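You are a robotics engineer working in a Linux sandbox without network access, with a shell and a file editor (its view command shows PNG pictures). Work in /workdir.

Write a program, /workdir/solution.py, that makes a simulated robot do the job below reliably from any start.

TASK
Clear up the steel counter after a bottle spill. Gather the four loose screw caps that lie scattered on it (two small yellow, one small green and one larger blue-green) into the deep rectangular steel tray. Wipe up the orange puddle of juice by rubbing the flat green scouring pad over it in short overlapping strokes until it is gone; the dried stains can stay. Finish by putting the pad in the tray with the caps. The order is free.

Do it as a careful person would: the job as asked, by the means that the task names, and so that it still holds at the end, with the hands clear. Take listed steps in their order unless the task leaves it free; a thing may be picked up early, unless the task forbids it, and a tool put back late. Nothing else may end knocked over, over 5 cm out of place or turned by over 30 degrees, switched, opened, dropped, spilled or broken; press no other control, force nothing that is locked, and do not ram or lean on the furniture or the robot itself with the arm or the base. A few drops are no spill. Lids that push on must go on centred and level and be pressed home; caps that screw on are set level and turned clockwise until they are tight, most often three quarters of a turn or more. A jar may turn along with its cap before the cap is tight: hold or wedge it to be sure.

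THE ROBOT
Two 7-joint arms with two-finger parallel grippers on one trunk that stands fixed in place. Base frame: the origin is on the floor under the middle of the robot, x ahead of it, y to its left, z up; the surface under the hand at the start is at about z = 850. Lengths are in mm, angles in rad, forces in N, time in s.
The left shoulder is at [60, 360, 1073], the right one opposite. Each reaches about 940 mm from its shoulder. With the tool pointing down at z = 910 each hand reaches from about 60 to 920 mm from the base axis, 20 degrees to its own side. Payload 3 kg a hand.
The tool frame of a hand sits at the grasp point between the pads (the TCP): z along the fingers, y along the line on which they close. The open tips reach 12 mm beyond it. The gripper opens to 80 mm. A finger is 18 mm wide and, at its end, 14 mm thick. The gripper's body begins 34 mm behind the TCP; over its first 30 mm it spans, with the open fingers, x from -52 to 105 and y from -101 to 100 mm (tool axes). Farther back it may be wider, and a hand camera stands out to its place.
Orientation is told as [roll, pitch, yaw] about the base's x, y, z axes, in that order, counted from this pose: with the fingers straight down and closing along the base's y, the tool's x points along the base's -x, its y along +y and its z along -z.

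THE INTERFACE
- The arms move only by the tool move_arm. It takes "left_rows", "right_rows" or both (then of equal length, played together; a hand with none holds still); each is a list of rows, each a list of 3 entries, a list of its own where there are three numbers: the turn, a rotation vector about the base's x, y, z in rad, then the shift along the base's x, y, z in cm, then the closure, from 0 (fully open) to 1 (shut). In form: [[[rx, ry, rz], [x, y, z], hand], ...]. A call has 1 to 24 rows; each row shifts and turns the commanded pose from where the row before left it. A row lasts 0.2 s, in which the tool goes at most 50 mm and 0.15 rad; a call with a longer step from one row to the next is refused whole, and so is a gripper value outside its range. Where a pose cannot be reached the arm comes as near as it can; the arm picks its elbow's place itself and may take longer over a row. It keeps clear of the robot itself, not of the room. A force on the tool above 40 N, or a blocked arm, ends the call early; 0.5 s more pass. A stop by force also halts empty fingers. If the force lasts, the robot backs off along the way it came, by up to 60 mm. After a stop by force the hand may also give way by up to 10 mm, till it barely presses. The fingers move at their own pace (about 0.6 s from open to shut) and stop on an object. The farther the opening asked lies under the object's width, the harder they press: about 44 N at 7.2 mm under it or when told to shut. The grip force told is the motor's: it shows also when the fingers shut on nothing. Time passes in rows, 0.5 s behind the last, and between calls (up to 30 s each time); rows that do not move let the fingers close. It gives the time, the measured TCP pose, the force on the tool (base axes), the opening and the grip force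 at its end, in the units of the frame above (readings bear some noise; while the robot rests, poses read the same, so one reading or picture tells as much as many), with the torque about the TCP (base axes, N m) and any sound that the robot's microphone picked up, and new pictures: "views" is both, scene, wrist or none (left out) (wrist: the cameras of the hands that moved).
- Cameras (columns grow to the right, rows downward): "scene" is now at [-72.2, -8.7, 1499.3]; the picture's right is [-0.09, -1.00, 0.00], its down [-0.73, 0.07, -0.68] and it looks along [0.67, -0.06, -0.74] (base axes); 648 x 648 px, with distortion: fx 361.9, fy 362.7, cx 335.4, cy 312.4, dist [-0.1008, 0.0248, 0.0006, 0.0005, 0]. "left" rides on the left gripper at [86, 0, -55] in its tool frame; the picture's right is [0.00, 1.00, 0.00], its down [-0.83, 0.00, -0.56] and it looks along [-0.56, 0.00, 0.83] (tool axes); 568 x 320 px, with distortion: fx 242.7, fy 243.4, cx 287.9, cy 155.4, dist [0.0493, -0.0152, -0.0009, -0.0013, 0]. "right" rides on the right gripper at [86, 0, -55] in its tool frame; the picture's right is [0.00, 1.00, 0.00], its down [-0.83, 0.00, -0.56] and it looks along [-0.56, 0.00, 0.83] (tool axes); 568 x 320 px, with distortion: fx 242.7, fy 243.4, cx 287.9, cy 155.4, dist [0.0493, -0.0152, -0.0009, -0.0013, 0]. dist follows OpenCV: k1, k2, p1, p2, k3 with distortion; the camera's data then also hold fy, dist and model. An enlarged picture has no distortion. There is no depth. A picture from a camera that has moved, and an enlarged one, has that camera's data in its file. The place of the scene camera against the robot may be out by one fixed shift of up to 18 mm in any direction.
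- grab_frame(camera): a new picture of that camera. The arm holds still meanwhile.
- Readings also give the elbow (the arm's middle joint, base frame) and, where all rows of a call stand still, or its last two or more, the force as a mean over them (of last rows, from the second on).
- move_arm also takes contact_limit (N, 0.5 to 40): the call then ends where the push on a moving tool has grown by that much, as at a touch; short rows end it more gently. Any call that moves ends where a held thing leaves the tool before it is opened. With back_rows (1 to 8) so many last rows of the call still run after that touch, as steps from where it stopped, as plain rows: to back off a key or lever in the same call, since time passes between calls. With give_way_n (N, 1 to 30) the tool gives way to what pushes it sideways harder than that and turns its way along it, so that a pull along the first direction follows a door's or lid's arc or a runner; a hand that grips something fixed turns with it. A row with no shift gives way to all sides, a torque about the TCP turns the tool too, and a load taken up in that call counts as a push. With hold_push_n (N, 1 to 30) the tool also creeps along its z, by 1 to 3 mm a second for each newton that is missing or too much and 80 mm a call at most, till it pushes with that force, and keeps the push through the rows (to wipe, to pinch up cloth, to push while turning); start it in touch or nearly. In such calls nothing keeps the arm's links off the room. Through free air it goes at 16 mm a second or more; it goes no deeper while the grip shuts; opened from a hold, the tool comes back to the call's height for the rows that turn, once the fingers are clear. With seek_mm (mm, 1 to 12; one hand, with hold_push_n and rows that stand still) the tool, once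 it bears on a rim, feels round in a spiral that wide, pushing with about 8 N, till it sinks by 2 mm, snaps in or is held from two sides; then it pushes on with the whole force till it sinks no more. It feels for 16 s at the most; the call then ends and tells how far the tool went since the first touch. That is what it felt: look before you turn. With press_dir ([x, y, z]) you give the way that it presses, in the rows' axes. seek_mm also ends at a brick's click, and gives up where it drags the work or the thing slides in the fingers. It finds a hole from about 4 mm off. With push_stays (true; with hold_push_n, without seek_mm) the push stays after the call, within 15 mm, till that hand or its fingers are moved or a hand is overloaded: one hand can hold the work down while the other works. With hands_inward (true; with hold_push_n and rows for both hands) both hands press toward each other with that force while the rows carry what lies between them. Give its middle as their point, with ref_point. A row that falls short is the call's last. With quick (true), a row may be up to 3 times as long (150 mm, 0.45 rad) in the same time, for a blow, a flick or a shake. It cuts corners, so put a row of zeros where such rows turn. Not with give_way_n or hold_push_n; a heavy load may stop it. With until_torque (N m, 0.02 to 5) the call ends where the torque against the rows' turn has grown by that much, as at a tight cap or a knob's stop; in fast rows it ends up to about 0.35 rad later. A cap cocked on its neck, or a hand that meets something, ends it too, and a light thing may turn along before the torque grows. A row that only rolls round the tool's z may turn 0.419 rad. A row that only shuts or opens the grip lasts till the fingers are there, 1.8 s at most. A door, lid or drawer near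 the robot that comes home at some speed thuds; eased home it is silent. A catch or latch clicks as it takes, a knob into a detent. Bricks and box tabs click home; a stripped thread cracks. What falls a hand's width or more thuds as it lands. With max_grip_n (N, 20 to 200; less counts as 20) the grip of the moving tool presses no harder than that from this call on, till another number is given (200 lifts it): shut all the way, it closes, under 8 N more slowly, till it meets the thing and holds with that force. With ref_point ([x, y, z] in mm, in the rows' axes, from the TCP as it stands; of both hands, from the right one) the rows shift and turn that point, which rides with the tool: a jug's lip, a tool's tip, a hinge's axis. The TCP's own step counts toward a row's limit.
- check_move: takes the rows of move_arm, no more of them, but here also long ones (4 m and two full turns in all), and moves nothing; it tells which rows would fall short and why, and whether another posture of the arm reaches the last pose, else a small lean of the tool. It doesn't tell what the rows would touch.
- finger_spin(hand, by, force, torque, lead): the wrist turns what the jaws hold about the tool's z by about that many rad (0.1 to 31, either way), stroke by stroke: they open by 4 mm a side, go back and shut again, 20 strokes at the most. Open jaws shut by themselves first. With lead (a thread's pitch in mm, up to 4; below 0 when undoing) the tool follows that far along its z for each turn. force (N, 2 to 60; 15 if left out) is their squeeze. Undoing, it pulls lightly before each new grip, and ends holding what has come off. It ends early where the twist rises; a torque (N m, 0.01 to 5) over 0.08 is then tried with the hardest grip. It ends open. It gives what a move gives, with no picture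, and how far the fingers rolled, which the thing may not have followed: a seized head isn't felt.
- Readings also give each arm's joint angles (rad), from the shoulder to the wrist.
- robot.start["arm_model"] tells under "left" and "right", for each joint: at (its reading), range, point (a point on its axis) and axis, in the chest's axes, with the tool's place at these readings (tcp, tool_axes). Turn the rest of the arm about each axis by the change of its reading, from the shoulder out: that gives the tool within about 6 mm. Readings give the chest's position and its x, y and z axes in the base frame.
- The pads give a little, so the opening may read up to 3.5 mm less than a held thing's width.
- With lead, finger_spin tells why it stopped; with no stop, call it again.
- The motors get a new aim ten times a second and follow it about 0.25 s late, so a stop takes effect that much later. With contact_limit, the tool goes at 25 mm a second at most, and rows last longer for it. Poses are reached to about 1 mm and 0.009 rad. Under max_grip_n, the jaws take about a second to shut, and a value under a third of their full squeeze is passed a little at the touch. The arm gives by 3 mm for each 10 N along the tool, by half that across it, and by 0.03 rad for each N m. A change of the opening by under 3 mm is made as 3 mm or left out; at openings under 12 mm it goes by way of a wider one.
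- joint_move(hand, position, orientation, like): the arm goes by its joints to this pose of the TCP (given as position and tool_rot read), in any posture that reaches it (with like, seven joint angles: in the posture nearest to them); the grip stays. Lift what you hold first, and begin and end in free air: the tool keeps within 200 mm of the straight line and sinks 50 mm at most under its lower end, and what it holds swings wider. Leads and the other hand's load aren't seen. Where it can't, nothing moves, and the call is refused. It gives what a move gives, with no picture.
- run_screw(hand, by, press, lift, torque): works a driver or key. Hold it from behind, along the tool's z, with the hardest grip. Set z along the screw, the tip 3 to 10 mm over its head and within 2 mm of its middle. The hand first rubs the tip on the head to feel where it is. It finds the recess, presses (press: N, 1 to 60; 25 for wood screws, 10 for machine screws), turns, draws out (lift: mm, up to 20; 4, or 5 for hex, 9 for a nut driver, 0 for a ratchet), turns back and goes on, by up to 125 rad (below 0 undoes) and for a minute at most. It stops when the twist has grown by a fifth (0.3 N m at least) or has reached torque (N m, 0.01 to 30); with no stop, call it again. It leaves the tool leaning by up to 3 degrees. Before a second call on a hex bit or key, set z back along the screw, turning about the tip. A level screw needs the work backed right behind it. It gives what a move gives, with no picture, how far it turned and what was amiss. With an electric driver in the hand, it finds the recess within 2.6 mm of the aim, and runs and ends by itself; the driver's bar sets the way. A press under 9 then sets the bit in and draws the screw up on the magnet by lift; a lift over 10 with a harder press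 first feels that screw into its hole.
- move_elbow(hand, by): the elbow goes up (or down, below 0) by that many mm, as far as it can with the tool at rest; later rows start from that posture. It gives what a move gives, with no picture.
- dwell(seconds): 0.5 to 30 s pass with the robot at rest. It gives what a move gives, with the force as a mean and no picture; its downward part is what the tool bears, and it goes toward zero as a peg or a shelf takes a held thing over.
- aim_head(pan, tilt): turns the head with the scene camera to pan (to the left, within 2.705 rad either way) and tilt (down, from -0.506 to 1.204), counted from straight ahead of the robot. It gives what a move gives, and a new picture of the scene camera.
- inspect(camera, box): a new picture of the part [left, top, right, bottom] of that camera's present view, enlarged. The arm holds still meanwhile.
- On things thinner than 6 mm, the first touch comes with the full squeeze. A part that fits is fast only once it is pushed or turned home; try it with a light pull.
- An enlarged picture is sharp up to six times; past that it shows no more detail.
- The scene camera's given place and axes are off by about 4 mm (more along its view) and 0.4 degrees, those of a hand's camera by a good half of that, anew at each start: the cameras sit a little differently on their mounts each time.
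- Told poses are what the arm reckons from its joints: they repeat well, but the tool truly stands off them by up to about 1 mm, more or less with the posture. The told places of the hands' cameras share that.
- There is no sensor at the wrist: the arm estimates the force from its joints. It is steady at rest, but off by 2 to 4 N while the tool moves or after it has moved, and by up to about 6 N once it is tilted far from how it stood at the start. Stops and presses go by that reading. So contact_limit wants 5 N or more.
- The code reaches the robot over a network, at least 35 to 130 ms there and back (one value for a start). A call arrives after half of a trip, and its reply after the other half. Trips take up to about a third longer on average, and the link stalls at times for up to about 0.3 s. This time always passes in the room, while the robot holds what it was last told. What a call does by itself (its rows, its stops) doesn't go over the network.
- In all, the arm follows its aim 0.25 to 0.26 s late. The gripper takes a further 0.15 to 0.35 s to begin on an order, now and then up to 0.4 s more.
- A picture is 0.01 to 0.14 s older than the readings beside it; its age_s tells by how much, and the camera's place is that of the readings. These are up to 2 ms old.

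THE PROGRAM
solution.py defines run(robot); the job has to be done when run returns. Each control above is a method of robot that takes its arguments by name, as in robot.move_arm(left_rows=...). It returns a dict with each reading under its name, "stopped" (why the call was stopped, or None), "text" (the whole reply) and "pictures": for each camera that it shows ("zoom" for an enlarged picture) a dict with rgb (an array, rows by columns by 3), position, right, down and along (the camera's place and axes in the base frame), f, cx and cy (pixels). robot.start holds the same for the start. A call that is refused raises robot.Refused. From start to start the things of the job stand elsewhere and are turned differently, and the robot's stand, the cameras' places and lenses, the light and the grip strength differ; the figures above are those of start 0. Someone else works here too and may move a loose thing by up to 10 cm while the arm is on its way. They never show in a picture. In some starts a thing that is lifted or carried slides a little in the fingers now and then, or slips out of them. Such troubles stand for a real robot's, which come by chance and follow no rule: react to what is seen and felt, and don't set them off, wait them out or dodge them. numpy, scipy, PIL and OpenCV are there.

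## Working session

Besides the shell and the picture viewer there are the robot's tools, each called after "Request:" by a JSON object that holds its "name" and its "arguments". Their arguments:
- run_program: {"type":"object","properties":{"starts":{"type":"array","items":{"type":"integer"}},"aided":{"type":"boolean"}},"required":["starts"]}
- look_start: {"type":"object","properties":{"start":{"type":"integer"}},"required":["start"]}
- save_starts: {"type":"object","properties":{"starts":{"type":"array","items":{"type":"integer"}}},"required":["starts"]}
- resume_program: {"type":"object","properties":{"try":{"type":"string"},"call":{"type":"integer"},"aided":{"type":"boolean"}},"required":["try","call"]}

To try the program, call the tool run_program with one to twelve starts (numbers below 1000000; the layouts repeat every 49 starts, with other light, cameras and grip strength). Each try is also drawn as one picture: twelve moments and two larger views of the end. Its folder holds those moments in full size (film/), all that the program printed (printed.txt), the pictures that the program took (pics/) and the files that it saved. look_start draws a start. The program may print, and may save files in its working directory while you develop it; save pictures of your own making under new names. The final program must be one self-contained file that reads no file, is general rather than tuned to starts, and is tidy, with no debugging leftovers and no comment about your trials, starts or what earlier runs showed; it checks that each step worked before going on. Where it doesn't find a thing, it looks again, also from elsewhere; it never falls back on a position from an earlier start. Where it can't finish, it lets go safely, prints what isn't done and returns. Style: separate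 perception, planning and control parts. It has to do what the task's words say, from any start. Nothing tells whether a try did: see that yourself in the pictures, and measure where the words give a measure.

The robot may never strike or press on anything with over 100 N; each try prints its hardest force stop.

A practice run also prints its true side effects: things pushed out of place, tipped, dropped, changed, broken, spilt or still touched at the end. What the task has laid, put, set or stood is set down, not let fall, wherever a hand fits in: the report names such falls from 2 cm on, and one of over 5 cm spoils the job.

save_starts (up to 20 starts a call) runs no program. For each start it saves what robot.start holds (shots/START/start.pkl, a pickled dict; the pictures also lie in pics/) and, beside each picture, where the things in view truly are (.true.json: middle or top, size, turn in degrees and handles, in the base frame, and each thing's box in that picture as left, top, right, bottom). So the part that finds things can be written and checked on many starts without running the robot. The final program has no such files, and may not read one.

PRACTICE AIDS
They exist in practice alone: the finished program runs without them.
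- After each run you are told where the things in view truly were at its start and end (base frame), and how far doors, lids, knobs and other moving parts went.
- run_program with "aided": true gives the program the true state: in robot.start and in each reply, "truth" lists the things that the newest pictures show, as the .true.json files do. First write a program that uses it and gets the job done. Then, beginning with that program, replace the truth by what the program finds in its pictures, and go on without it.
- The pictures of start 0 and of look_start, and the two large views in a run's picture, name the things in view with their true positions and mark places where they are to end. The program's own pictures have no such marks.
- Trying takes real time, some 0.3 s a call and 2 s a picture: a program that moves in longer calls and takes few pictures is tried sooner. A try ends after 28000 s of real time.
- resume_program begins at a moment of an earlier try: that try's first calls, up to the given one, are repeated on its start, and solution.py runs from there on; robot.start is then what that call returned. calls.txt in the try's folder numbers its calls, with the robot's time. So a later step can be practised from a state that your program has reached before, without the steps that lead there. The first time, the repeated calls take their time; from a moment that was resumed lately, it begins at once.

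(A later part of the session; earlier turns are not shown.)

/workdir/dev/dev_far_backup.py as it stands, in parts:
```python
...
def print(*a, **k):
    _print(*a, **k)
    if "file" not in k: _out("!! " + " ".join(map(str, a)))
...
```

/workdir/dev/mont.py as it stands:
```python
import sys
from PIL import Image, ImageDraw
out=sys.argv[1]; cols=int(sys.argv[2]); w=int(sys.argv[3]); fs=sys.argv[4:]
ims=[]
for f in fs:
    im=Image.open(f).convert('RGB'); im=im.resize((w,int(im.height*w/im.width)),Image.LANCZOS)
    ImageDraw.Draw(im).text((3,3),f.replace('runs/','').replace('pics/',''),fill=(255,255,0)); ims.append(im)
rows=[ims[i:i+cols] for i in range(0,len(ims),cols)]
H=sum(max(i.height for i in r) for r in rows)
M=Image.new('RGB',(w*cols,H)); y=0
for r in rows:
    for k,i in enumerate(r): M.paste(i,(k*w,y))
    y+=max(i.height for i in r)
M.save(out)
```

Request:
{"name": "run_program", "arguments": {"starts": [5433,64283,412037,88148,661057,240132,70937,31417,150550,9090,123457,808013]}}

```text
start 5433: the program ran to its end; ended at 192 s after 68 calls; force stops 0; side effects: none; picture: runs/043_start5433/film.png
truly, at the start (base frame, mm): lid middle [445.0, 30.0, 855.0], turned -90.0 degrees; steel pan middle [630.0, -201.0, 900.0], turned -33.0 degrees; lid middle [475.0, -450.0, 855.0], turned -90.0 degrees; lid middle [575.0, -460.0, 861.0], turned -90.0 degrees; lid middle [545.0, 40.0, 855.0], turned -90.0 degrees; scouring pad middle [650.0, 120.0, 855.0]
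truly, at the end (base frame, mm): steel pan middle [630.0, -201.0, 900.0], turned -33.0 degrees; lid middle [697.0, -187.0, 865.0], turned -118.0 degrees; lid middle [552.0, -158.0, 859.0], turned 156.0 degrees; scouring pad middle [601.0, -202.0, 868.0]; nail brush middle [685.0, -600.0, 867.0], turned -102.0 degrees
truly, parts that move: kitchen scale tare button slides from 0 (shut) to 2 (open) mm: -0 at the start, -0 to -0 on the way, -0 at the end; fridge power switch turns from -9 (shut) to 9 (open) degrees: 9 at the start, 9 to 9 on the way, 9 at the end; first fridge door turns from 0 (shut) to 105 (open) degrees: 0 at the start, 0 to 0 on the way, 0 at the end; fridge thermostat dial turns from -60 (shut) to 60 (open) degrees: 0 at the start, 0 to 0 on the way, 0 at the end
The caps and the pad are in the tray, and the puddle is wiped up.

start 64283: the program ran to its end; ended at 187 s after 66 calls; force stops 0; side effects: none; picture: runs/043_start64283/film.png
truly, at the start (base frame, mm): lid middle [368.0, 30.0, 855.0], turned -90.0 degrees; steel pan middle [456.0, -238.0, 900.0], turned 87.0 degrees; lid middle [398.0, -450.0, 855.0], turned -90.0 degrees; lid middle [498.0, -460.0, 861.0], turned -90.0 degrees; lid middle [468.0, 40.0, 855.0], turned -90.0 degrees; scouring pad middle [650.0, 120.0, 855.0]; dinner plate middle [950.0, 90.0, 1462.0], turned -113.0 degrees; dinner plate middle [950.0, 90.0, 1469.0], turned -69.0 degrees; teaspoon middle [778.0, 250.0, 857.0], turned -80.0 degrees; clear tub lid middle [928.0, 240.0, 956.0], turned -87.0 degrees; nail brush middle [608.0, -600.0, 867.0], turned -102.0 degrees; clear tub middle [928.0, 240.0, 900.0], turned -87.0 degrees; kitchen scale tare button middle [822.0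, -35.0, 869.0], slid to -0.0 (shut 0.0, open 2.0)
truly, at the end (base frame, mm): lid middle [443.0, -201.0, 859.0], turned 149.0 degrees; steel pan middle [456.0, -238.0, 900.0], turned 87.0 degrees; lid middle [510.0, -194.0, 865.0], turned -180.0 degrees; lid middle [395.0, -208.0, 859.0], turned -178.0 degrees; scouring pad middle [460.0, -268.0, 864.0]; nail brush middle [608.0, -600.0, 867.0], turned -102.0 degrees
truly, parts that move: kitchen scale tare button slides from 0 (shut) to 2 (open) mm: -0 at the start, -0 to -0 on the way, -0 at the end; fridge power switch turns from -9 (shut) to 9 (open) degrees: 9 at the start, 9 to 9 on the way, 9 at the end; fridge thermostat dial turns from -60 (shut) to 60 (open) degrees: 0 at the start, 0 to 0 on the way, 0 at the end; first fridge door turns from 0 (shut) to 105 (open) degrees: 0 at the start, 0 to 0 on the way, 0 at the end
The caps and the pad are in the tray, and the puddle is wiped up.

start 412037: the program ran to its end; ended at 184 s after 67 calls; force stops 0; side effects: none; picture: runs/043_start412037/film.png
truly, at the start (base frame, mm): lid middle [431.0, 30.0, 855.0], turned -90.0 degrees; steel pan middle [566.0, -167.0, 900.0], turned 172.0 degrees; lid middle [461.0, -450.0, 855.0], turned -90.0 degrees; lid middle [561.0, -460.0, 861.0], turned -90.0 degrees; lid middle [531.0, 40.0, 855.0], turned -90.0 degrees; scouring pad middle [700.0, 120.0, 855.0]; teaspoon middle [841.0, 250.0, 857.0], turned -80.0 degrees; nail brush middle [671.0, -600.0, 867.0], turned -102.0 degrees
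truly, at the end (base frame, mm): steel pan middle [566.0, -167.0, 900.0], turned 172.0 degrees; lid middle [618.0, -117.0, 865.0], turned -89.0 degrees; lid middle [610.0, -181.0, 859.0], turned -89.0 degrees; scouring pad middle [540.0, -177.0, 869.0]; nail brush middle [671.0, -600.0, 867.0], turned -102.0 degrees
truly, parts that move: kitchen scale tare button slides from 0 (shut) to 2 (open) mm: -0 at the start, -0 to -0 on the way, -0 at the end; fridge power switch turns from -9 (shut) to 9 (open) degrees: 9 at the start, 9 to 9 on the way, 9 at the end; fridge thermostat dial turns from -60 (shut) to 60 (open) degrees: 0 at the start, 0 to 0 on the way, 0 at the end; first fridge door turns from 0 (shut) to 105 (open) degrees: 0 at the start, 0 to 0 on the way, 0 at the end
The caps and the pad are in the tray, and the puddle is wiped up.

start 88148: the program ran to its end; ended at 196 s after 69 calls; force stops 0; side effects: none; picture: runs/043_start88148/film.png
truly, at the start (base frame, mm): lid middle [330.0, 130.0, 855.0], turned -90.0 degrees; steel pan middle [510.0, -144.0, 900.0], turned -83.0 degrees; lid middle [360.0, -350.0, 855.0], turned -90.0 degrees; lid middle [460.0, -360.0, 861.0], turned -90.0 degrees; lid middle [430.0, 140.0, 855.0], turned -90.0 degrees; scouring pad middle [600.0, 220.0, 855.0]; teaspoon middle [740.0, 350.0, 857.0], turned -80.0 degrees; hand scoop middle [790.0, -120.0, 871.0], turned -85.0 degrees; mug middle [840.0, -280.0, 1497.0], turned -140.0 degrees; kitchen scale tare button middle [784.0, 65.0, 869.0], slid to -0.0 (shut 0.0, open 2.0)
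truly, at the end (base frame, mm): lid middle [533.0, -191.0, 859.0], turned 10.0 degrees; steel pan middle [510.0, -144.0, 900.0], turned -83.0 degrees; lid middle [471.0, -115.0, 865.0], turned 23.0 degrees; lid middle [524.0, -217.0, 859.0], turned -81.0 degrees; scouring pad middle [529.0, -117.0, 873.0]; nail brush middle [570.0, -500.0, 867.0], turned -102.0 degrees; dish brush middle [580.0, -690.0, 870.0], turned -86.0 degrees
truly, parts that move: kitchen scale tare button slides from 0 (shut) to 2 (open) mm: -0 at the start, -0 to -0 on the way, -0 at the end; fridge power switch turns from -9 (shut) to 9 (open) degrees: 9 at the start, 9 to 9 on the way, 9 at the end; fridge thermostat dial turns from -60 (shut) to 60 (open) degrees: 0 at the start, 0 to 0 on the way, 0 at the end; first fridge door turns from 0 (shut) to 105 (open) degrees: 0 at the start, 0 to 0 on the way, 0 at the end
The caps and the pad are in the tray, and the puddle is wiped up.

start 661057: the program ran to its end; ended at 182 s after 66 calls; force stops 0; side effects: none; picture: runs/043_start661057/film.png
truly, at the start (base frame, mm): lid middle [413.0, 80.0, 855.0], turned -90.0 degrees; steel pan middle [573.0, -225.0, 900.0], turned 1.0 degrees; lid middle [443.0, -400.0, 855.0], turned -90.0 degrees; lid middle [543.0, -410.0, 861.0], turned -90.0 degrees; lid middle [513.0, 90.0, 855.0], turned -90.0 degrees; scouring pad middle [700.0, 170.0, 855.0]; mug middle [940.0, -330.0, 1497.0], turned -140.0 degrees; mug middle [940.0, -460.0, 1497.0], turned -157.0 degrees; nail brush middle [653.0, -550.0, 867.0], turned -102.0 degrees
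truly, at the end (base frame, mm): steel pan middle [573.0, -225.0, 900.0], turned 1.0 degrees; lid middle [612.0, -220.0, 859.0], turned -92.0 degrees; lid middle [549.0, -178.0, 865.0], turned -95.0 degrees; lid middle [487.0, -225.0, 859.0], turned -169.0 degrees; scouring pad middle [542.0, -249.0, 882.0]; nail brush middle [653.0, -550.0, 867.0], turned -102.0 degrees; dish brush middle [663.0, -740.0, 870.0], turned -86.0 degrees
truly, parts that move: kitchen scale tare button slides from 0 (shut) to 2 (open) mm: -0 at the start, -0 to -0 on the way, -0 at the end; fridge power switch turns from -9 (shut) to 9 (open) degrees: 9 at the start, 9 to 9 on the way, 9 at the end; fridge thermostat dial turns from -60 (shut) to 60 (open) degrees: 0 at the start, 0 to 0 on the way, 0 at the end; first fridge door turns from 0 (shut) to 105 (open) degrees: 0 at the start, 0 to 0 on the way, 0 at the end
The caps and the pad are in the tray, and the puddle is wiped up.

start 240132: the program ran to its end; ended at 224 s after 80 calls; force stops 0; side effects: none; picture: runs/043_start240132/film.png
truly, at the start (base frame, mm): lid middle [497.0, 30.0, 855.0], turned -90.0 degrees; steel pan middle [665.0, -240.0, 900.0], turned -6.0 degrees; lid middle [527.0, -450.0, 855.0], turned -90.0 degrees; lid middle [627.0, -460.0, 861.0], turned -90.0 degrees; lid middle [597.0, 40.0, 855.0], turned -90.0 degrees; scouring pad middle [700.0, 120.0, 855.0]
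truly, at the end (base frame, mm): lid middle [587.0, -233.0, 859.0], turned -20.0 degrees; steel pan middle [665.0, -240.0, 900.0], turned -6.0 degrees; lid middle [736.0, -233.0, 859.0], turned -88.0 degrees; lid middle [621.0, -169.0, 865.0], turned -114.0 degrees; lid middle [748.0, -257.0, 859.0], turned 160.0 degrees; scouring pad middle [659.0, -228.0, 867.0]; nail brush middle [737.0, -600.0, 867.0], turned -102.0 degrees
truly, parts that move: kitchen scale tare button slides from 0 (shut) to 2 (open) mm: -0 at the start, -0 to -0 on the way, -0 at the end; fridge power switch turns from -9 (shut) to 9 (open) degrees: 9 at the start, 9 to 9 on the way, 9 at the end; fridge thermostat dial turns from -60 (shut) to 60 (open) degrees: 0 at the start, 0 to 0 on the way, 0 at the end; first fridge door turns from 0 (shut) to 105 (open) degrees: 0 at the start, 0 to 0 on the way, 0 at the end
The caps and the pad are in the tray, and the puddle is wiped up.

start 70937: the program ran to its end; ended at 194 s after 67 calls; force stops 0; side effects: none; picture: runs/043_start70937/film.png
truly, at the start (base frame, mm): lid middle [414.0, 80.0, 855.0], turned -90.0 degrees; steel pan middle [623.0, -189.0, 900.0], turned 87.0 degrees; lid middle [444.0, -400.0, 855.0], turned -90.0 degrees; lid middle [544.0, -410.0, 861.0], turned -90.0 degrees; lid middle [514.0, 90.0, 855.0], turned -90.0 degrees; scouring pad middle [700.0, 170.0, 855.0]
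truly, at the end (base frame, mm): lid middle [589.0, -124.0, 859.0], turned 179.0 degrees; steel pan middle [623.0, -189.0, 900.0], turned 87.0 degrees; lid middle [578.0, -237.0, 859.0], turned 50.0 degrees; lid middle [665.0, -160.0, 865.0], turned 173.0 degrees; lid middle [621.0, -126.0, 859.0], turned -179.0 degrees; scouring pad middle [601.0, -166.0, 871.0]; nail brush middle [654.0, -550.0, 867.0], turned -102.0 degrees; dish brush middle [664.0, -740.0, 870.0], turned -86.0 degrees
truly, parts that move: kitchen scale tare button slides from 0 (shut) to 2 (open) mm: -0 at the start, -0 to -0 on the way, -0 at the end; fridge power switch turns from -9 (shut) to 9 (open) degrees: 9 at the start, 9 to 9 on the way, 9 at the end; first fridge door turns from 0 (shut) to 105 (open) degrees: 0 at the start, 0 to 0 on the way, 0 at the end; fridge thermostat dial turns from -60 (shut) to 60 (open) degrees: 0 at the start, 0 to 0 on the way, 0 at the end
The caps and the pad are in the tray, and the puddle is wiped up.

start 31417: the program ran to its end; ended at 185 s after 67 calls; force stops 0; side effects: none; picture: runs/043_start31417/film.png
truly, at the start (base frame, mm): lid middle [320.0, 80.0, 855.0], turned -90.0 degrees; steel pan middle [517.0, -131.0, 900.0], turned 157.0 degrees; lid middle [350.0, -400.0, 855.0], turned -90.0 degrees; lid middle [450.0, -410.0, 861.0], turned -90.0 degrees; lid middle [420.0, 90.0, 855.0], turned -90.0 degrees; scouring pad middle [600.0, 170.0, 855.0]; teaspoon middle [730.0, 300.0, 857.0], turned -80.0 degrees; clear tub lid middle [880.0, 290.0, 956.0], turned -87.0 degrees; kitchen scale tare button middle [774.0, 15.0, 869.0], slid to -0.0 (shut 0.0, open 2.0); hand scoop middle [780.0, -170.0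, 871.0], turned -85.0 degrees; clear tub middle [880.0, 290.0, 900.0], turned -87.0 degrees; kitchen scale middle [860.0, 70.0, 859.0], turned -90.0 degrees; dinner plate middle [900.0, 140.0, 1462.0], turned -113.0 degrees; used mug middle [810.0, -370.0, 897.0], turned 110.0 degrees; dinner plate middle [900.0, 140.0, 1469.0], turned -69.0 degrees; lid middle [910.0, -230.0, 956.0], turned -90.0 degrees
truly, at the end (base frame, mm): lid middle [447.0, -156.0, 859.0], turned -149.0 degrees; steel pan middle [517.0, -131.0, 900.0], turned 157.0 degrees; lid middle [475.0, -101.0, 859.0], turned -89.0 degrees; lid middle [558.0, -97.0, 865.0], turned -109.0 degrees; scouring pad middle [524.0, -155.0, 870.0]; nail brush middle [560.0, -550.0, 867.0], turned -102.0 degrees
truly, parts that move: kitchen scale tare button slides from 0 (shut) to 2 (open) mm: -0 at the start, -0 to -0 on the way, -0 at the end; fridge power switch turns from -9 (shut) to 9 (open) degrees: 9 at the start, 9 to 9 on the way, 9 at the end; fridge thermostat dial turns from -60 (shut) to 60 (open) degrees: 0 at the start, 0 to 0 on the way, 0 at the end; first fridge door turns from 0 (shut) to 105 (open) degrees: 0 at the start, 0 to 0 on the way, 0 at the end
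The caps and the pad are in the tray, and the puddle is wiped up.

start 150550: the program ran to its end; ended at 178 s after 66 calls; force stops 0; side effects: none; picture: runs/043_start150550/film.png
truly, at the start (base frame, mm): lid middle [434.0, 80.0, 855.0], turned -90.0 degrees; steel pan middle [531.0, -203.0, 900.0], turned -171.0 degrees; lid middle [464.0, -400.0, 855.0], turned -90.0 degrees; lid middle [564.0, -410.0, 861.0], turned -90.0 degrees; lid middle [534.0, 90.0, 855.0], turned -90.0 degrees; scouring pad middle [700.0, 170.0, 855.0]; nail brush middle [674.0, -550.0, 867.0], turned -102.0 degrees; used mug middle [925.0, -370.0, 897.0], turned 110.0 degrees; hand scoop middle [894.0, -170.0, 871.0], turned -85.0 degrees; sanitiser bottle trigger middle [1038.0, -434.0, 1075.0], turned to -0.0 degrees (shut 0.0, open 20.0)
truly, at the end (base frame, mm): steel pan middle [531.0, -203.0, 900.0], turned -171.0 degrees; lid middle [573.0, -140.0, 865.0], turned -82.0 degrees; lid middle [591.0, -217.0, 859.0], turned -70.0 degrees; scouring pad middle [517.0, -222.0, 867.0]; nail brush middle [674.0, -550.0, 867.0], turned -102.0 degrees
truly, parts that move: sanitiser bottle trigger turns from 0 (shut) to 20 (open) degrees: -0 at the start, -0 to -0 on the way, -0 at the end; kitchen scale tare button slides from 0 (shut) to 2 (open) mm: -0 at the start, -0 to -0 on the way, -0 at the end; fridge power switch turns from -9 (shut) to 9 (open) degrees: 9 at the start, 9 to 9 on the way, 9 at the end; fridge thermostat dial turns from -60 (shut) to 60 (open) degrees: 0 at the start, 0 to 0 on the way, 0 at the end; first fridge door turns from 0 (shut) to 105 (open) degrees: 0 at the start, 0 to 0 on the way, 0 at the end
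The caps and the pad are in the tray, and the puddle is wiped up.

start 9090: the program ran to its end; ended at 186 s after 67 calls; force stops 0; side effects: none; picture: runs/043_start9090/film.png
truly, at the start (base frame, mm): lid middle [317.0, 80.0, 855.0], turned -90.0 degrees; steel pan middle [430.0, -215.0, 900.0], turned -173.0 degrees; lid middle [347.0, -400.0, 855.0], turned -90.0 degrees; lid middle [447.0, -410.0, 861.0], turned -90.0 degrees; lid middle [417.0, 90.0, 855.0], turned -90.0 degrees; scouring pad middle [600.0, 170.0, 855.0]; sanitiser bottle trigger middle [921.0, -434.0, 1075.0], turned to -0.0 degrees (shut 0.0, open 20.0); nail brush middle [557.0, -550.0, 867.0], turned -102.0 degrees; used mug middle [808.0, -370.0, 897.0], turned 110.0 degrees; teaspoon middle [727.0, 300.0, 857.0], turned -80.0 degrees
truly, at the end (base frame, mm): lid middle [382.0, -264.0, 859.0], turned -92.0 degrees; steel pan middle [430.0, -215.0, 900.0], turned -173.0 degrees; lid middle [380.0, -214.0, 859.0], turned -67.0 degrees; lid middle [450.0, -166.0, 865.0], turned -85.0 degrees; scouring pad middle [446.0, -230.0, 871.0]; nail brush middle [557.0, -550.0, 867.0], turned -102.0 degrees
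truly, parts that move: sanitiser bottle trigger turns from 0 (shut) to 20 (open) degrees: -0 at the start, -0 to -0 on the way, -0 at the end; kitchen scale tare button slides from 0 (shut) to 2 (open) mm: -0 at the start, -0 to -0 on the way, -0 at the end; fridge power switch turns from -9 (shut) to 9 (open) degrees: 9 at the start, 9 to 9 on the way, 9 at the end; fridge thermostat dial turns from -60 (shut) to 60 (open) degrees: 0 at the start, 0 to 0 on the way, 0 at the end; first fridge door turns from 0 (shut) to 105 (open) degrees: 0 at the start, 0 to 0 on the way, 0 at the end
The caps and the pad are in the tray, and the puddle is wiped up.

start 123457: the program ran to its end; ended at 184 s after 67 calls; force stops 0; side effects: none; picture: runs/043_start123457/film.png
truly, at the start (base frame, mm): lid middle [368.0, 80.0, 855.0], turned -90.0 degrees; steel pan middle [519.0, -101.0, 900.0], turned -175.0 degrees; lid middle [398.0, -400.0, 855.0], turned -90.0 degrees; lid middle [498.0, -410.0, 861.0], turned -90.0 degrees; lid middle [468.0, 90.0, 855.0], turned -90.0 degrees; scouring pad middle [650.0, 170.0, 855.0]; teaspoon middle [778.0, 300.0, 857.0], turned -80.0 degrees; kitchen scale tare button middle [822.0, 15.0, 869.0], slid to -0.0 (shut 0.0, open 2.0); clear tub lid middle [928.0, 290.0, 956.0], turned -87.0 degrees; mug middle [890.0, -330.0, 1497.0], turned -140.0 degrees; nail brush middle [608.0, -550.0, 867.0], turned -102.0 degrees; sanitiser bottle trigger middle [972.0, -433.0, 1075.0], turned to -0.0 degrees (shut 0.0, open 20.0); used mug middle [858.0, -370.0, 897.0], turned 110.0 degrees; dinner plate middle [950.0, 140.0, 1462.0], turned -113.0 degrees; mug middle [890.0, -460.0, 1497.0], turned -157.0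 degrees; dinner plate middle [950.0, 140.0, 1469.0], turned -69.0 degrees
truly, at the end (base frame, mm): steel pan middle [519.0, -101.0, 900.0], turned -175.0 degrees; lid middle [560.0, -87.0, 859.0], turned -103.0 degrees; lid middle [485.0, -55.0, 865.0], turned -95.0 degrees; lid middle [573.0, -135.0, 859.0], turned -78.0 degrees; scouring pad middle [496.0, -111.0, 874.0]; nail brush middle [608.0, -550.0, 867.0], turned -102.0 degrees
truly, parts that move: kitchen scale tare button slides from 0 (shut) to 2 (open) mm: -0 at the start, -0 to -0 on the way, -0 at the end; sanitiser bottle trigger turns from 0 (shut) to 20 (open) degrees: -0 at the start, -0 to -0 on the way, -0 at the end; fridge power switch turns from -9 (shut) to 9 (open) degrees: 9 at the start, 9 to 9 on the way, 9 at the end; fridge thermostat dial turns from -60 (shut) to 60 (open) degrees: 0 at the start, 0 to 0 on the way, 0 at the end; first fridge door turns from 0 (shut) to 105 (open) degrees: 0 at the start, 0 to 0 on the way, 0 at the end
The caps and the pad are in the tray, and the puddle is wiped up.

start 808013: the program ran to its end; ended at 221 s after 78 calls; force stops 0; side effects: none; picture: runs/043_start808013/film.png
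truly, at the start (base frame, mm): lid middle [400.0, 80.0, 855.0], turned -90.0 degrees; steel pan middle [493.0, -164.0, 900.0], turned 178.0 degrees; lid middle [430.0, -400.0, 855.0], turned -90.0 degrees; lid middle [530.0, -410.0, 861.0], turned -90.0 degrees; lid middle [500.0, 90.0, 855.0], turned -90.0 degrees; scouring pad middle [650.0, 170.0, 855.0]; dinner plate middle [950.0, 140.0, 1462.0], turned -113.0 degrees; dinner plate middle [950.0, 140.0, 1469.0], turned -69.0 degrees; dinner plate middle [950.0, 140.0, 1475.0], turned -88.0 degrees; dinner plate middle [950.0, 140.0, 1481.0], turned -115.0 degrees; teaspoon middle [810.0, 300.0, 857.0], turned -80.0 degrees; clear tub lid middle [960.0, 290.0, 956.0], turned -87.0 degrees; nail brush middle [640.0, -550.0, 867.0], turned -102.0 degrees
truly, at the end (base frame, mm): steel pan middle [493.0, -164.0, 900.0], turned 178.0 degrees; lid middle [454.0, -154.0, 859.0], turned -76.0 degrees; lid middle [526.0, -117.0, 865.0], turned -87.0 degrees; lid middle [445.0, -203.0, 859.0], turned -95.0 degrees; scouring pad middle [521.0, -177.0, 873.0]; nail brush middle [640.0, -550.0, 867.0], turned -102.0 degrees
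truly, parts that move: kitchen scale tare button slides from 0 (shut) to 2 (open) mm: -0 at the start, -0 to -0 on the way, -0 at the end; fridge power switch turns from -9 (shut) to 9 (open) degrees: 9 at the start, 9 to 9 on the way, 9 at the end; fridge thermostat dial turns from -60 (shut) to 60 (open) degrees: 0 at the start, 0 to 0 on the way, 0 at the end; first fridge door turns from 0 (shut) to 105 (open) degrees: 0 at the start, 0 to 0 on the way, 0 at the end
Looking again: the left hand did not arrive (stopped in row 9 (left hand): the held thing left the tool; the commanded pose is now the measured one).
The caps and the pad are in the tray, and the puddle is wiped up.
```

```bash
cd /workdir; cmp solution.py dev/final_v3.py && echo same; Z=""; for d in runs/043_start*; do Z="$Z $(ls $d/pics/*_zoom.png | tail -1)"; done; python3 dev/mont.py /tmp/z.png 4 400 $Z; for d in runs/043_start5433 runs/043_start808013 runs/043_start240132; do echo $d; ls $d/pics | grep png | tr '\n' ' '; echo; done
```

```text
same
runs/043_start5433
000_left.png 000_right.png 000_scene.png 001_left.png 001_right.png 001_scene.png 002_right.png 003_right.png 003_scene.png 005_right.png 009_right.png 009_scene.png 013_right.png 015_right.png 015_scene.png 017_right.png 021_right.png 021_scene.png 025_right.png 029_left.png 029_scene.png 031_left.png 035_left.png 035_scene.png 039_left.png 041_left.png 041_scene.png 043_left.png 049_left.png 049_scene.png 053_left.png 055_left.png 055_scene.png 057_left.png 072_left.png 072_scene.png 073_zoom.png 074_left.png 074_scene.png 077_left.png 079_left.png 079_right.png 079_scene.png 080_right.png 081_left.png 081_right.png 081_scene.png 082_zoom.png 
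runs/043_start808013
000_left.png 000_right.png 000_scene.png 001_left.png 001_right.png 001_scene.png 002_right.png 003_right.png 003_scene.png 005_right.png 009_right.png 009_scene.png 013_right.png 015_right.png 015_scene.png 017_right.png 021_right.png 021_scene.png 025_right.png 029_left.png 029_scene.png 031_left.png 035_left.png 035_scene.png 038_left.png 038_right.png 038_scene.png 039_right.png 042_left.png 042_scene.png 044_left.png 048_left.png 048_scene.png 052_left.png 054_left.png 054_scene.png 056_left.png 060_left.png 060_scene.png 064_left.png 066_left.png 066_scene.png 068_left.png 083_left.png 083_scene.png 084_zoom.png 085_left.png 085_scene.png 088_left.png 089_left.png 089_right.png 089_scene.png 090_right.png 091_left.png 091_right.png 091_scene.png 092_zoom.png 
runs/043_start240132
000_left.png 000_right.png 000_scene.png 001_left.png 001_right.png 001_scene.png 002_right.png 003_right.png 003_scene.png 005_right.png 009_right.png 009_scene.png 013_right.png 016_right.png 016_scene.png 018_right.png 022_right.png 022_scene.png 026_right.png 030_right.png 030_scene.png 032_right.png 036_right.png 036_scene.png 040_right.png 042_right.png 042_scene.png 044_right.png 048_right.png 048_scene.png 052_right.png 055_left.png 055_scene.png 057_left.png 072_left.png 072_scene.png 073_zoom.png 078_left.png 080_right.png 080_scene.png 082_right.png 088_right.png 088_scene.png 091_right.png 092_left.png 092_right.png 092_scene.png 093_right.png 094_left.png 094_right.png 094_scene.png 095_zoom.png 
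```

View /tmp/z.png

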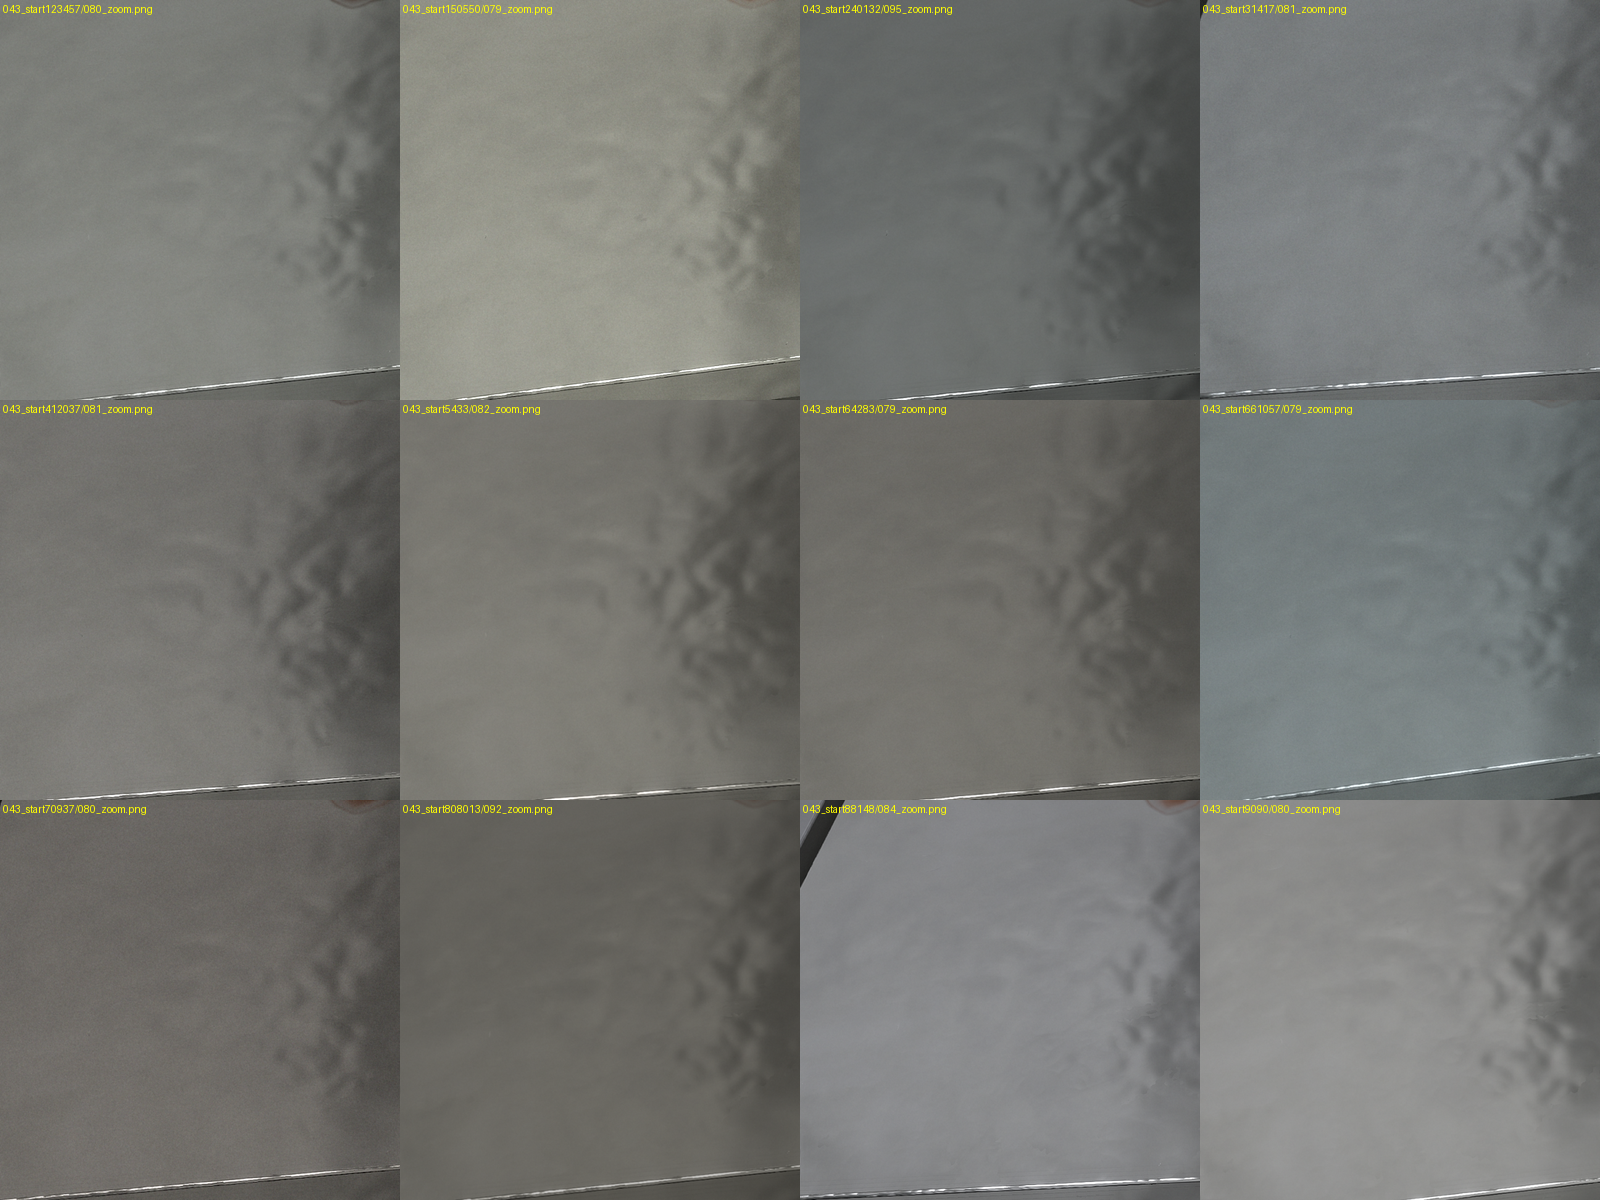

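```bash
cd /workdir; cat > /tmp/tr.py <<'E'
import glob,json,re,os,numpy as np,cv2
from PIL import Image, ImageDraw
import sys; sys.path.insert(0,'/workdir/dev')
trays={5433:(630,-201),64283:(456,-238),412037:(566,-167),88148:(510,-144),661057:(573,-225),240132:(665,-240),70937:(623,-189),31417:(517,-131),150550:(531,-203),9090:(430,-215),123457:(519,-101),808013:(493,-164)}
before=[];after=[]
for s in trays:
    d=f'runs/043_start{s}/pics'
    fs=sorted(glob.glob(d+'/*.png'))
    z=[f for f in fs if 'zoom' in f][0]; nz=int(os.path.basename(z)[:3])
    sc=[f for f in fs if 'scene' in f and int(os.path.basename(f)[:3])<nz]
    # wrist picture after the last cap was set down
    wr=[f for f in fs if ('left' in f or 'right' in f) and int(os.path.basename(f)[:3])<nz]
    before.append(wr[-4])
    last=[f for f in fs if ('left' in f or 'right' in f)]
    after.append(last[-3])
open('/tmp/b.txt','w').write(' '.join(before)); open('/tmp/a.txt','w').write(' '.join(after))
E
python3 /tmp/tr.py; python3 dev/mont.py /tmp/b.png 3 520 $(cat /tmp/b.txt); python3 dev/mont.py /tmp/a.png 3 520 $(cat /tmp/a.txt); python3 dev/mont.py /tmp/s.png 3 520 runs/043_start808013/pics/{031_left,035_left,038_left,039_right,042_left,052_left}.png; sed -n 24,34p runs/043_start808013/calls.txt
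```

```text
24 69.1 s move_arm
25 70.4 s move_arm
26 75.3 s move_arm
27 77.4 s move_arm
28 79.5 s move_arm
29 82.3 s move_arm
30 83.8 s move_arm
31 85.2 s move_arm
32 87.9 s move_arm
33 90.9 s move_arm
34 95.1 s move_arm
```

View /tmp/b.png

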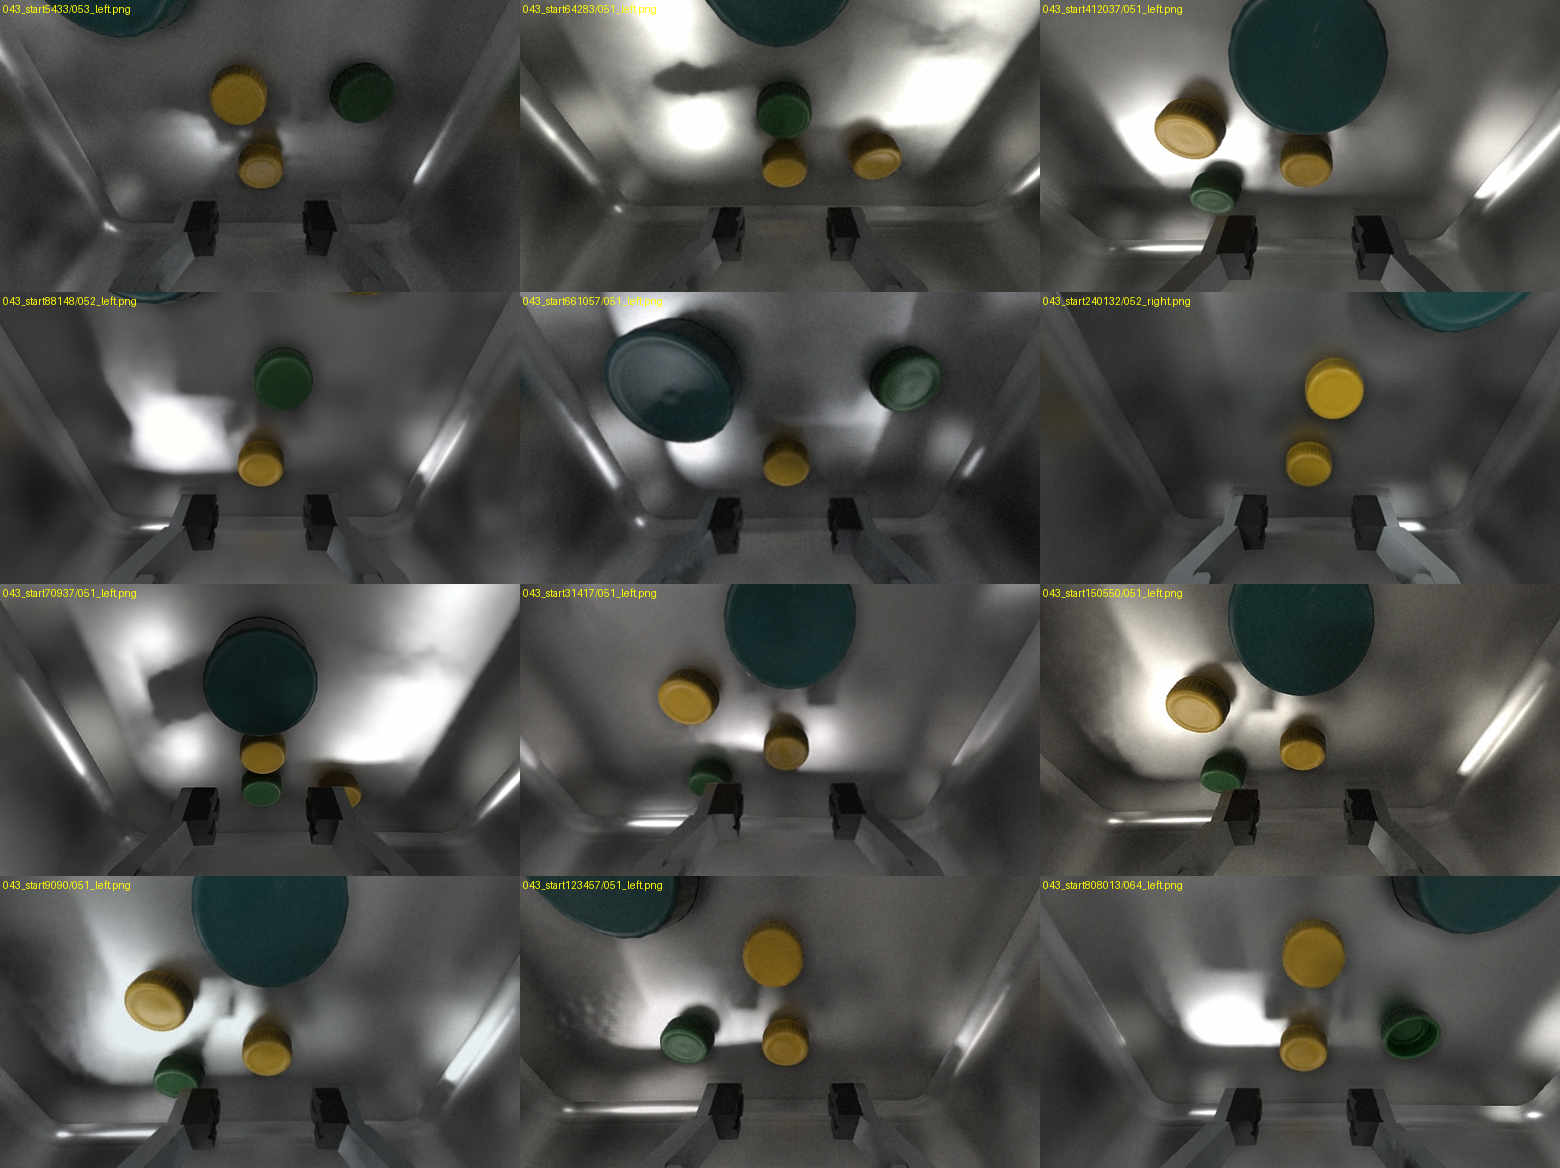

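View /tmp/a.png

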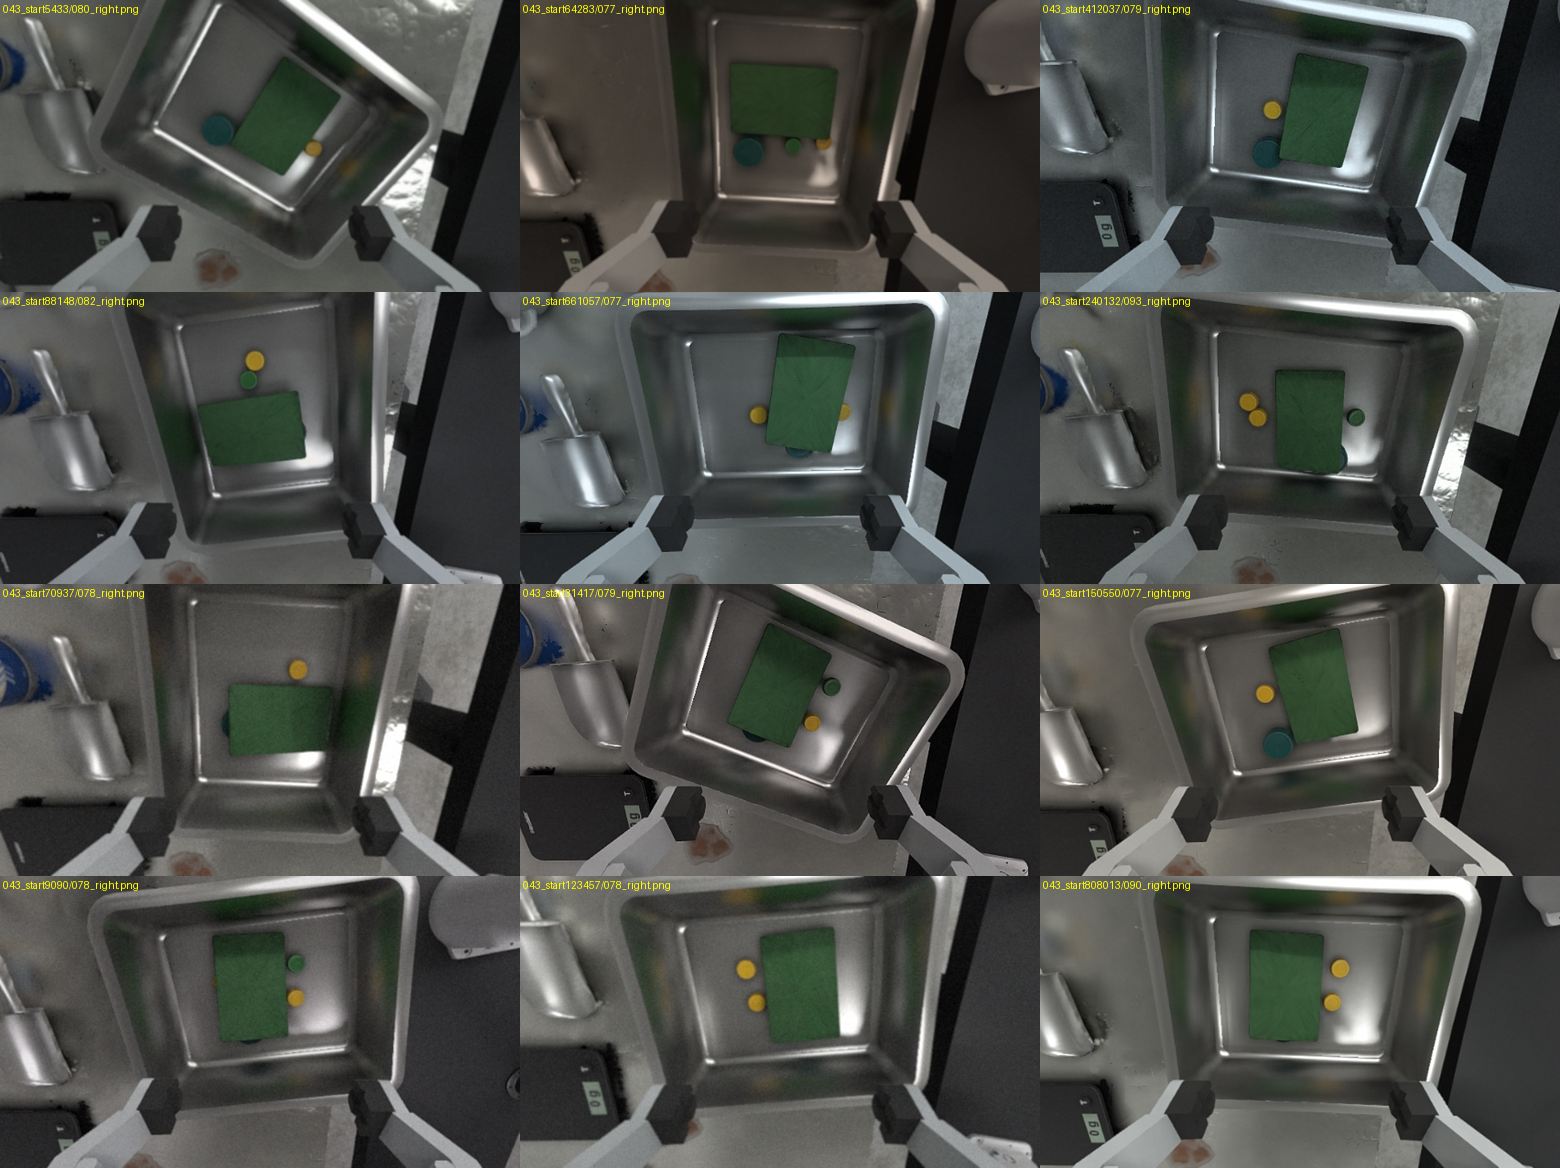

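View /tmp/s.png

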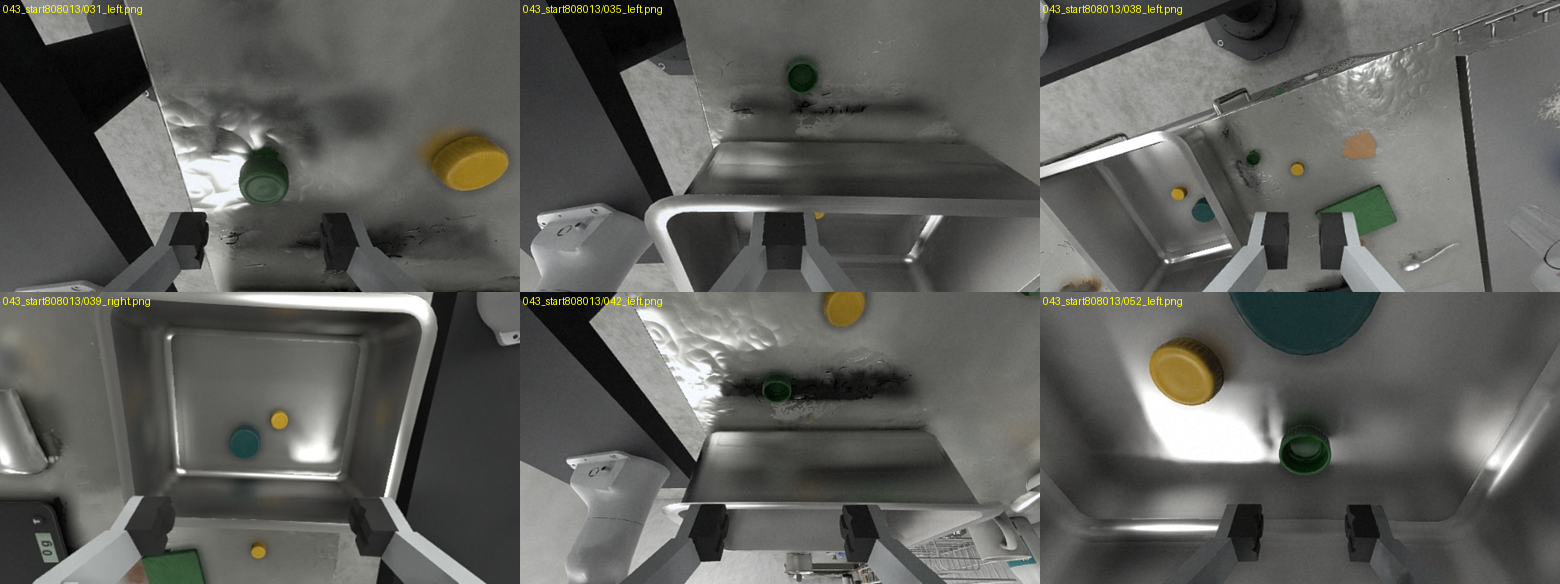

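```bash
cd /workdir; cmp solution.py dev/final_v3.py && echo "solution.py is the tested clean build"; grep -nE "^import|^from|#" solution.py | cut -c1-120; grep -nE "open\(|pickle|json|truth|time\.sleep" solution.py; python3 -c "import solution; print(solution.run)"
```

```text
solution.py is the tested clean build
6:import contextlib
7:import itertools
8:import math
9:from dataclasses import dataclass, replace
11:import cv2
12:import numpy as np
13:from scipy.optimize import minimize
14:from scipy.spatial.transform import Rotation
51:# --------------------------------------------------------------------------- geometry
167:# ------------------------------------------------------------------------- perception
169:# Hue range in degrees and least saturation, after white balance.
176:# Glare makes a cap's top pale, but leaves it at least this chroma.
529:# --------------------------------------------------------------------------- planning
540:CAP_ROOM = 28.0           # from a cap's middle to the rim, for the hand to fit
541:RELAY_ROOM = 140.0        # the same for a hand that is turned any way
799:# ---------------------------------------------------------------------------- control
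801:FAST, STEADY, SLOW, GUARDED, CREEP = 45.0, 25.0, 10.0, 7.5, 3.6   # mm per row
817:JUICE_SPECK = 20          # mm2 of tint that may be mere grain
1044:    # Looking.
1137:    # Moving about.
1227:    # The caps.
1357:    # The pad.
1497:    # The whole.
<function run at 0x7fdd4dbad1c0>
```

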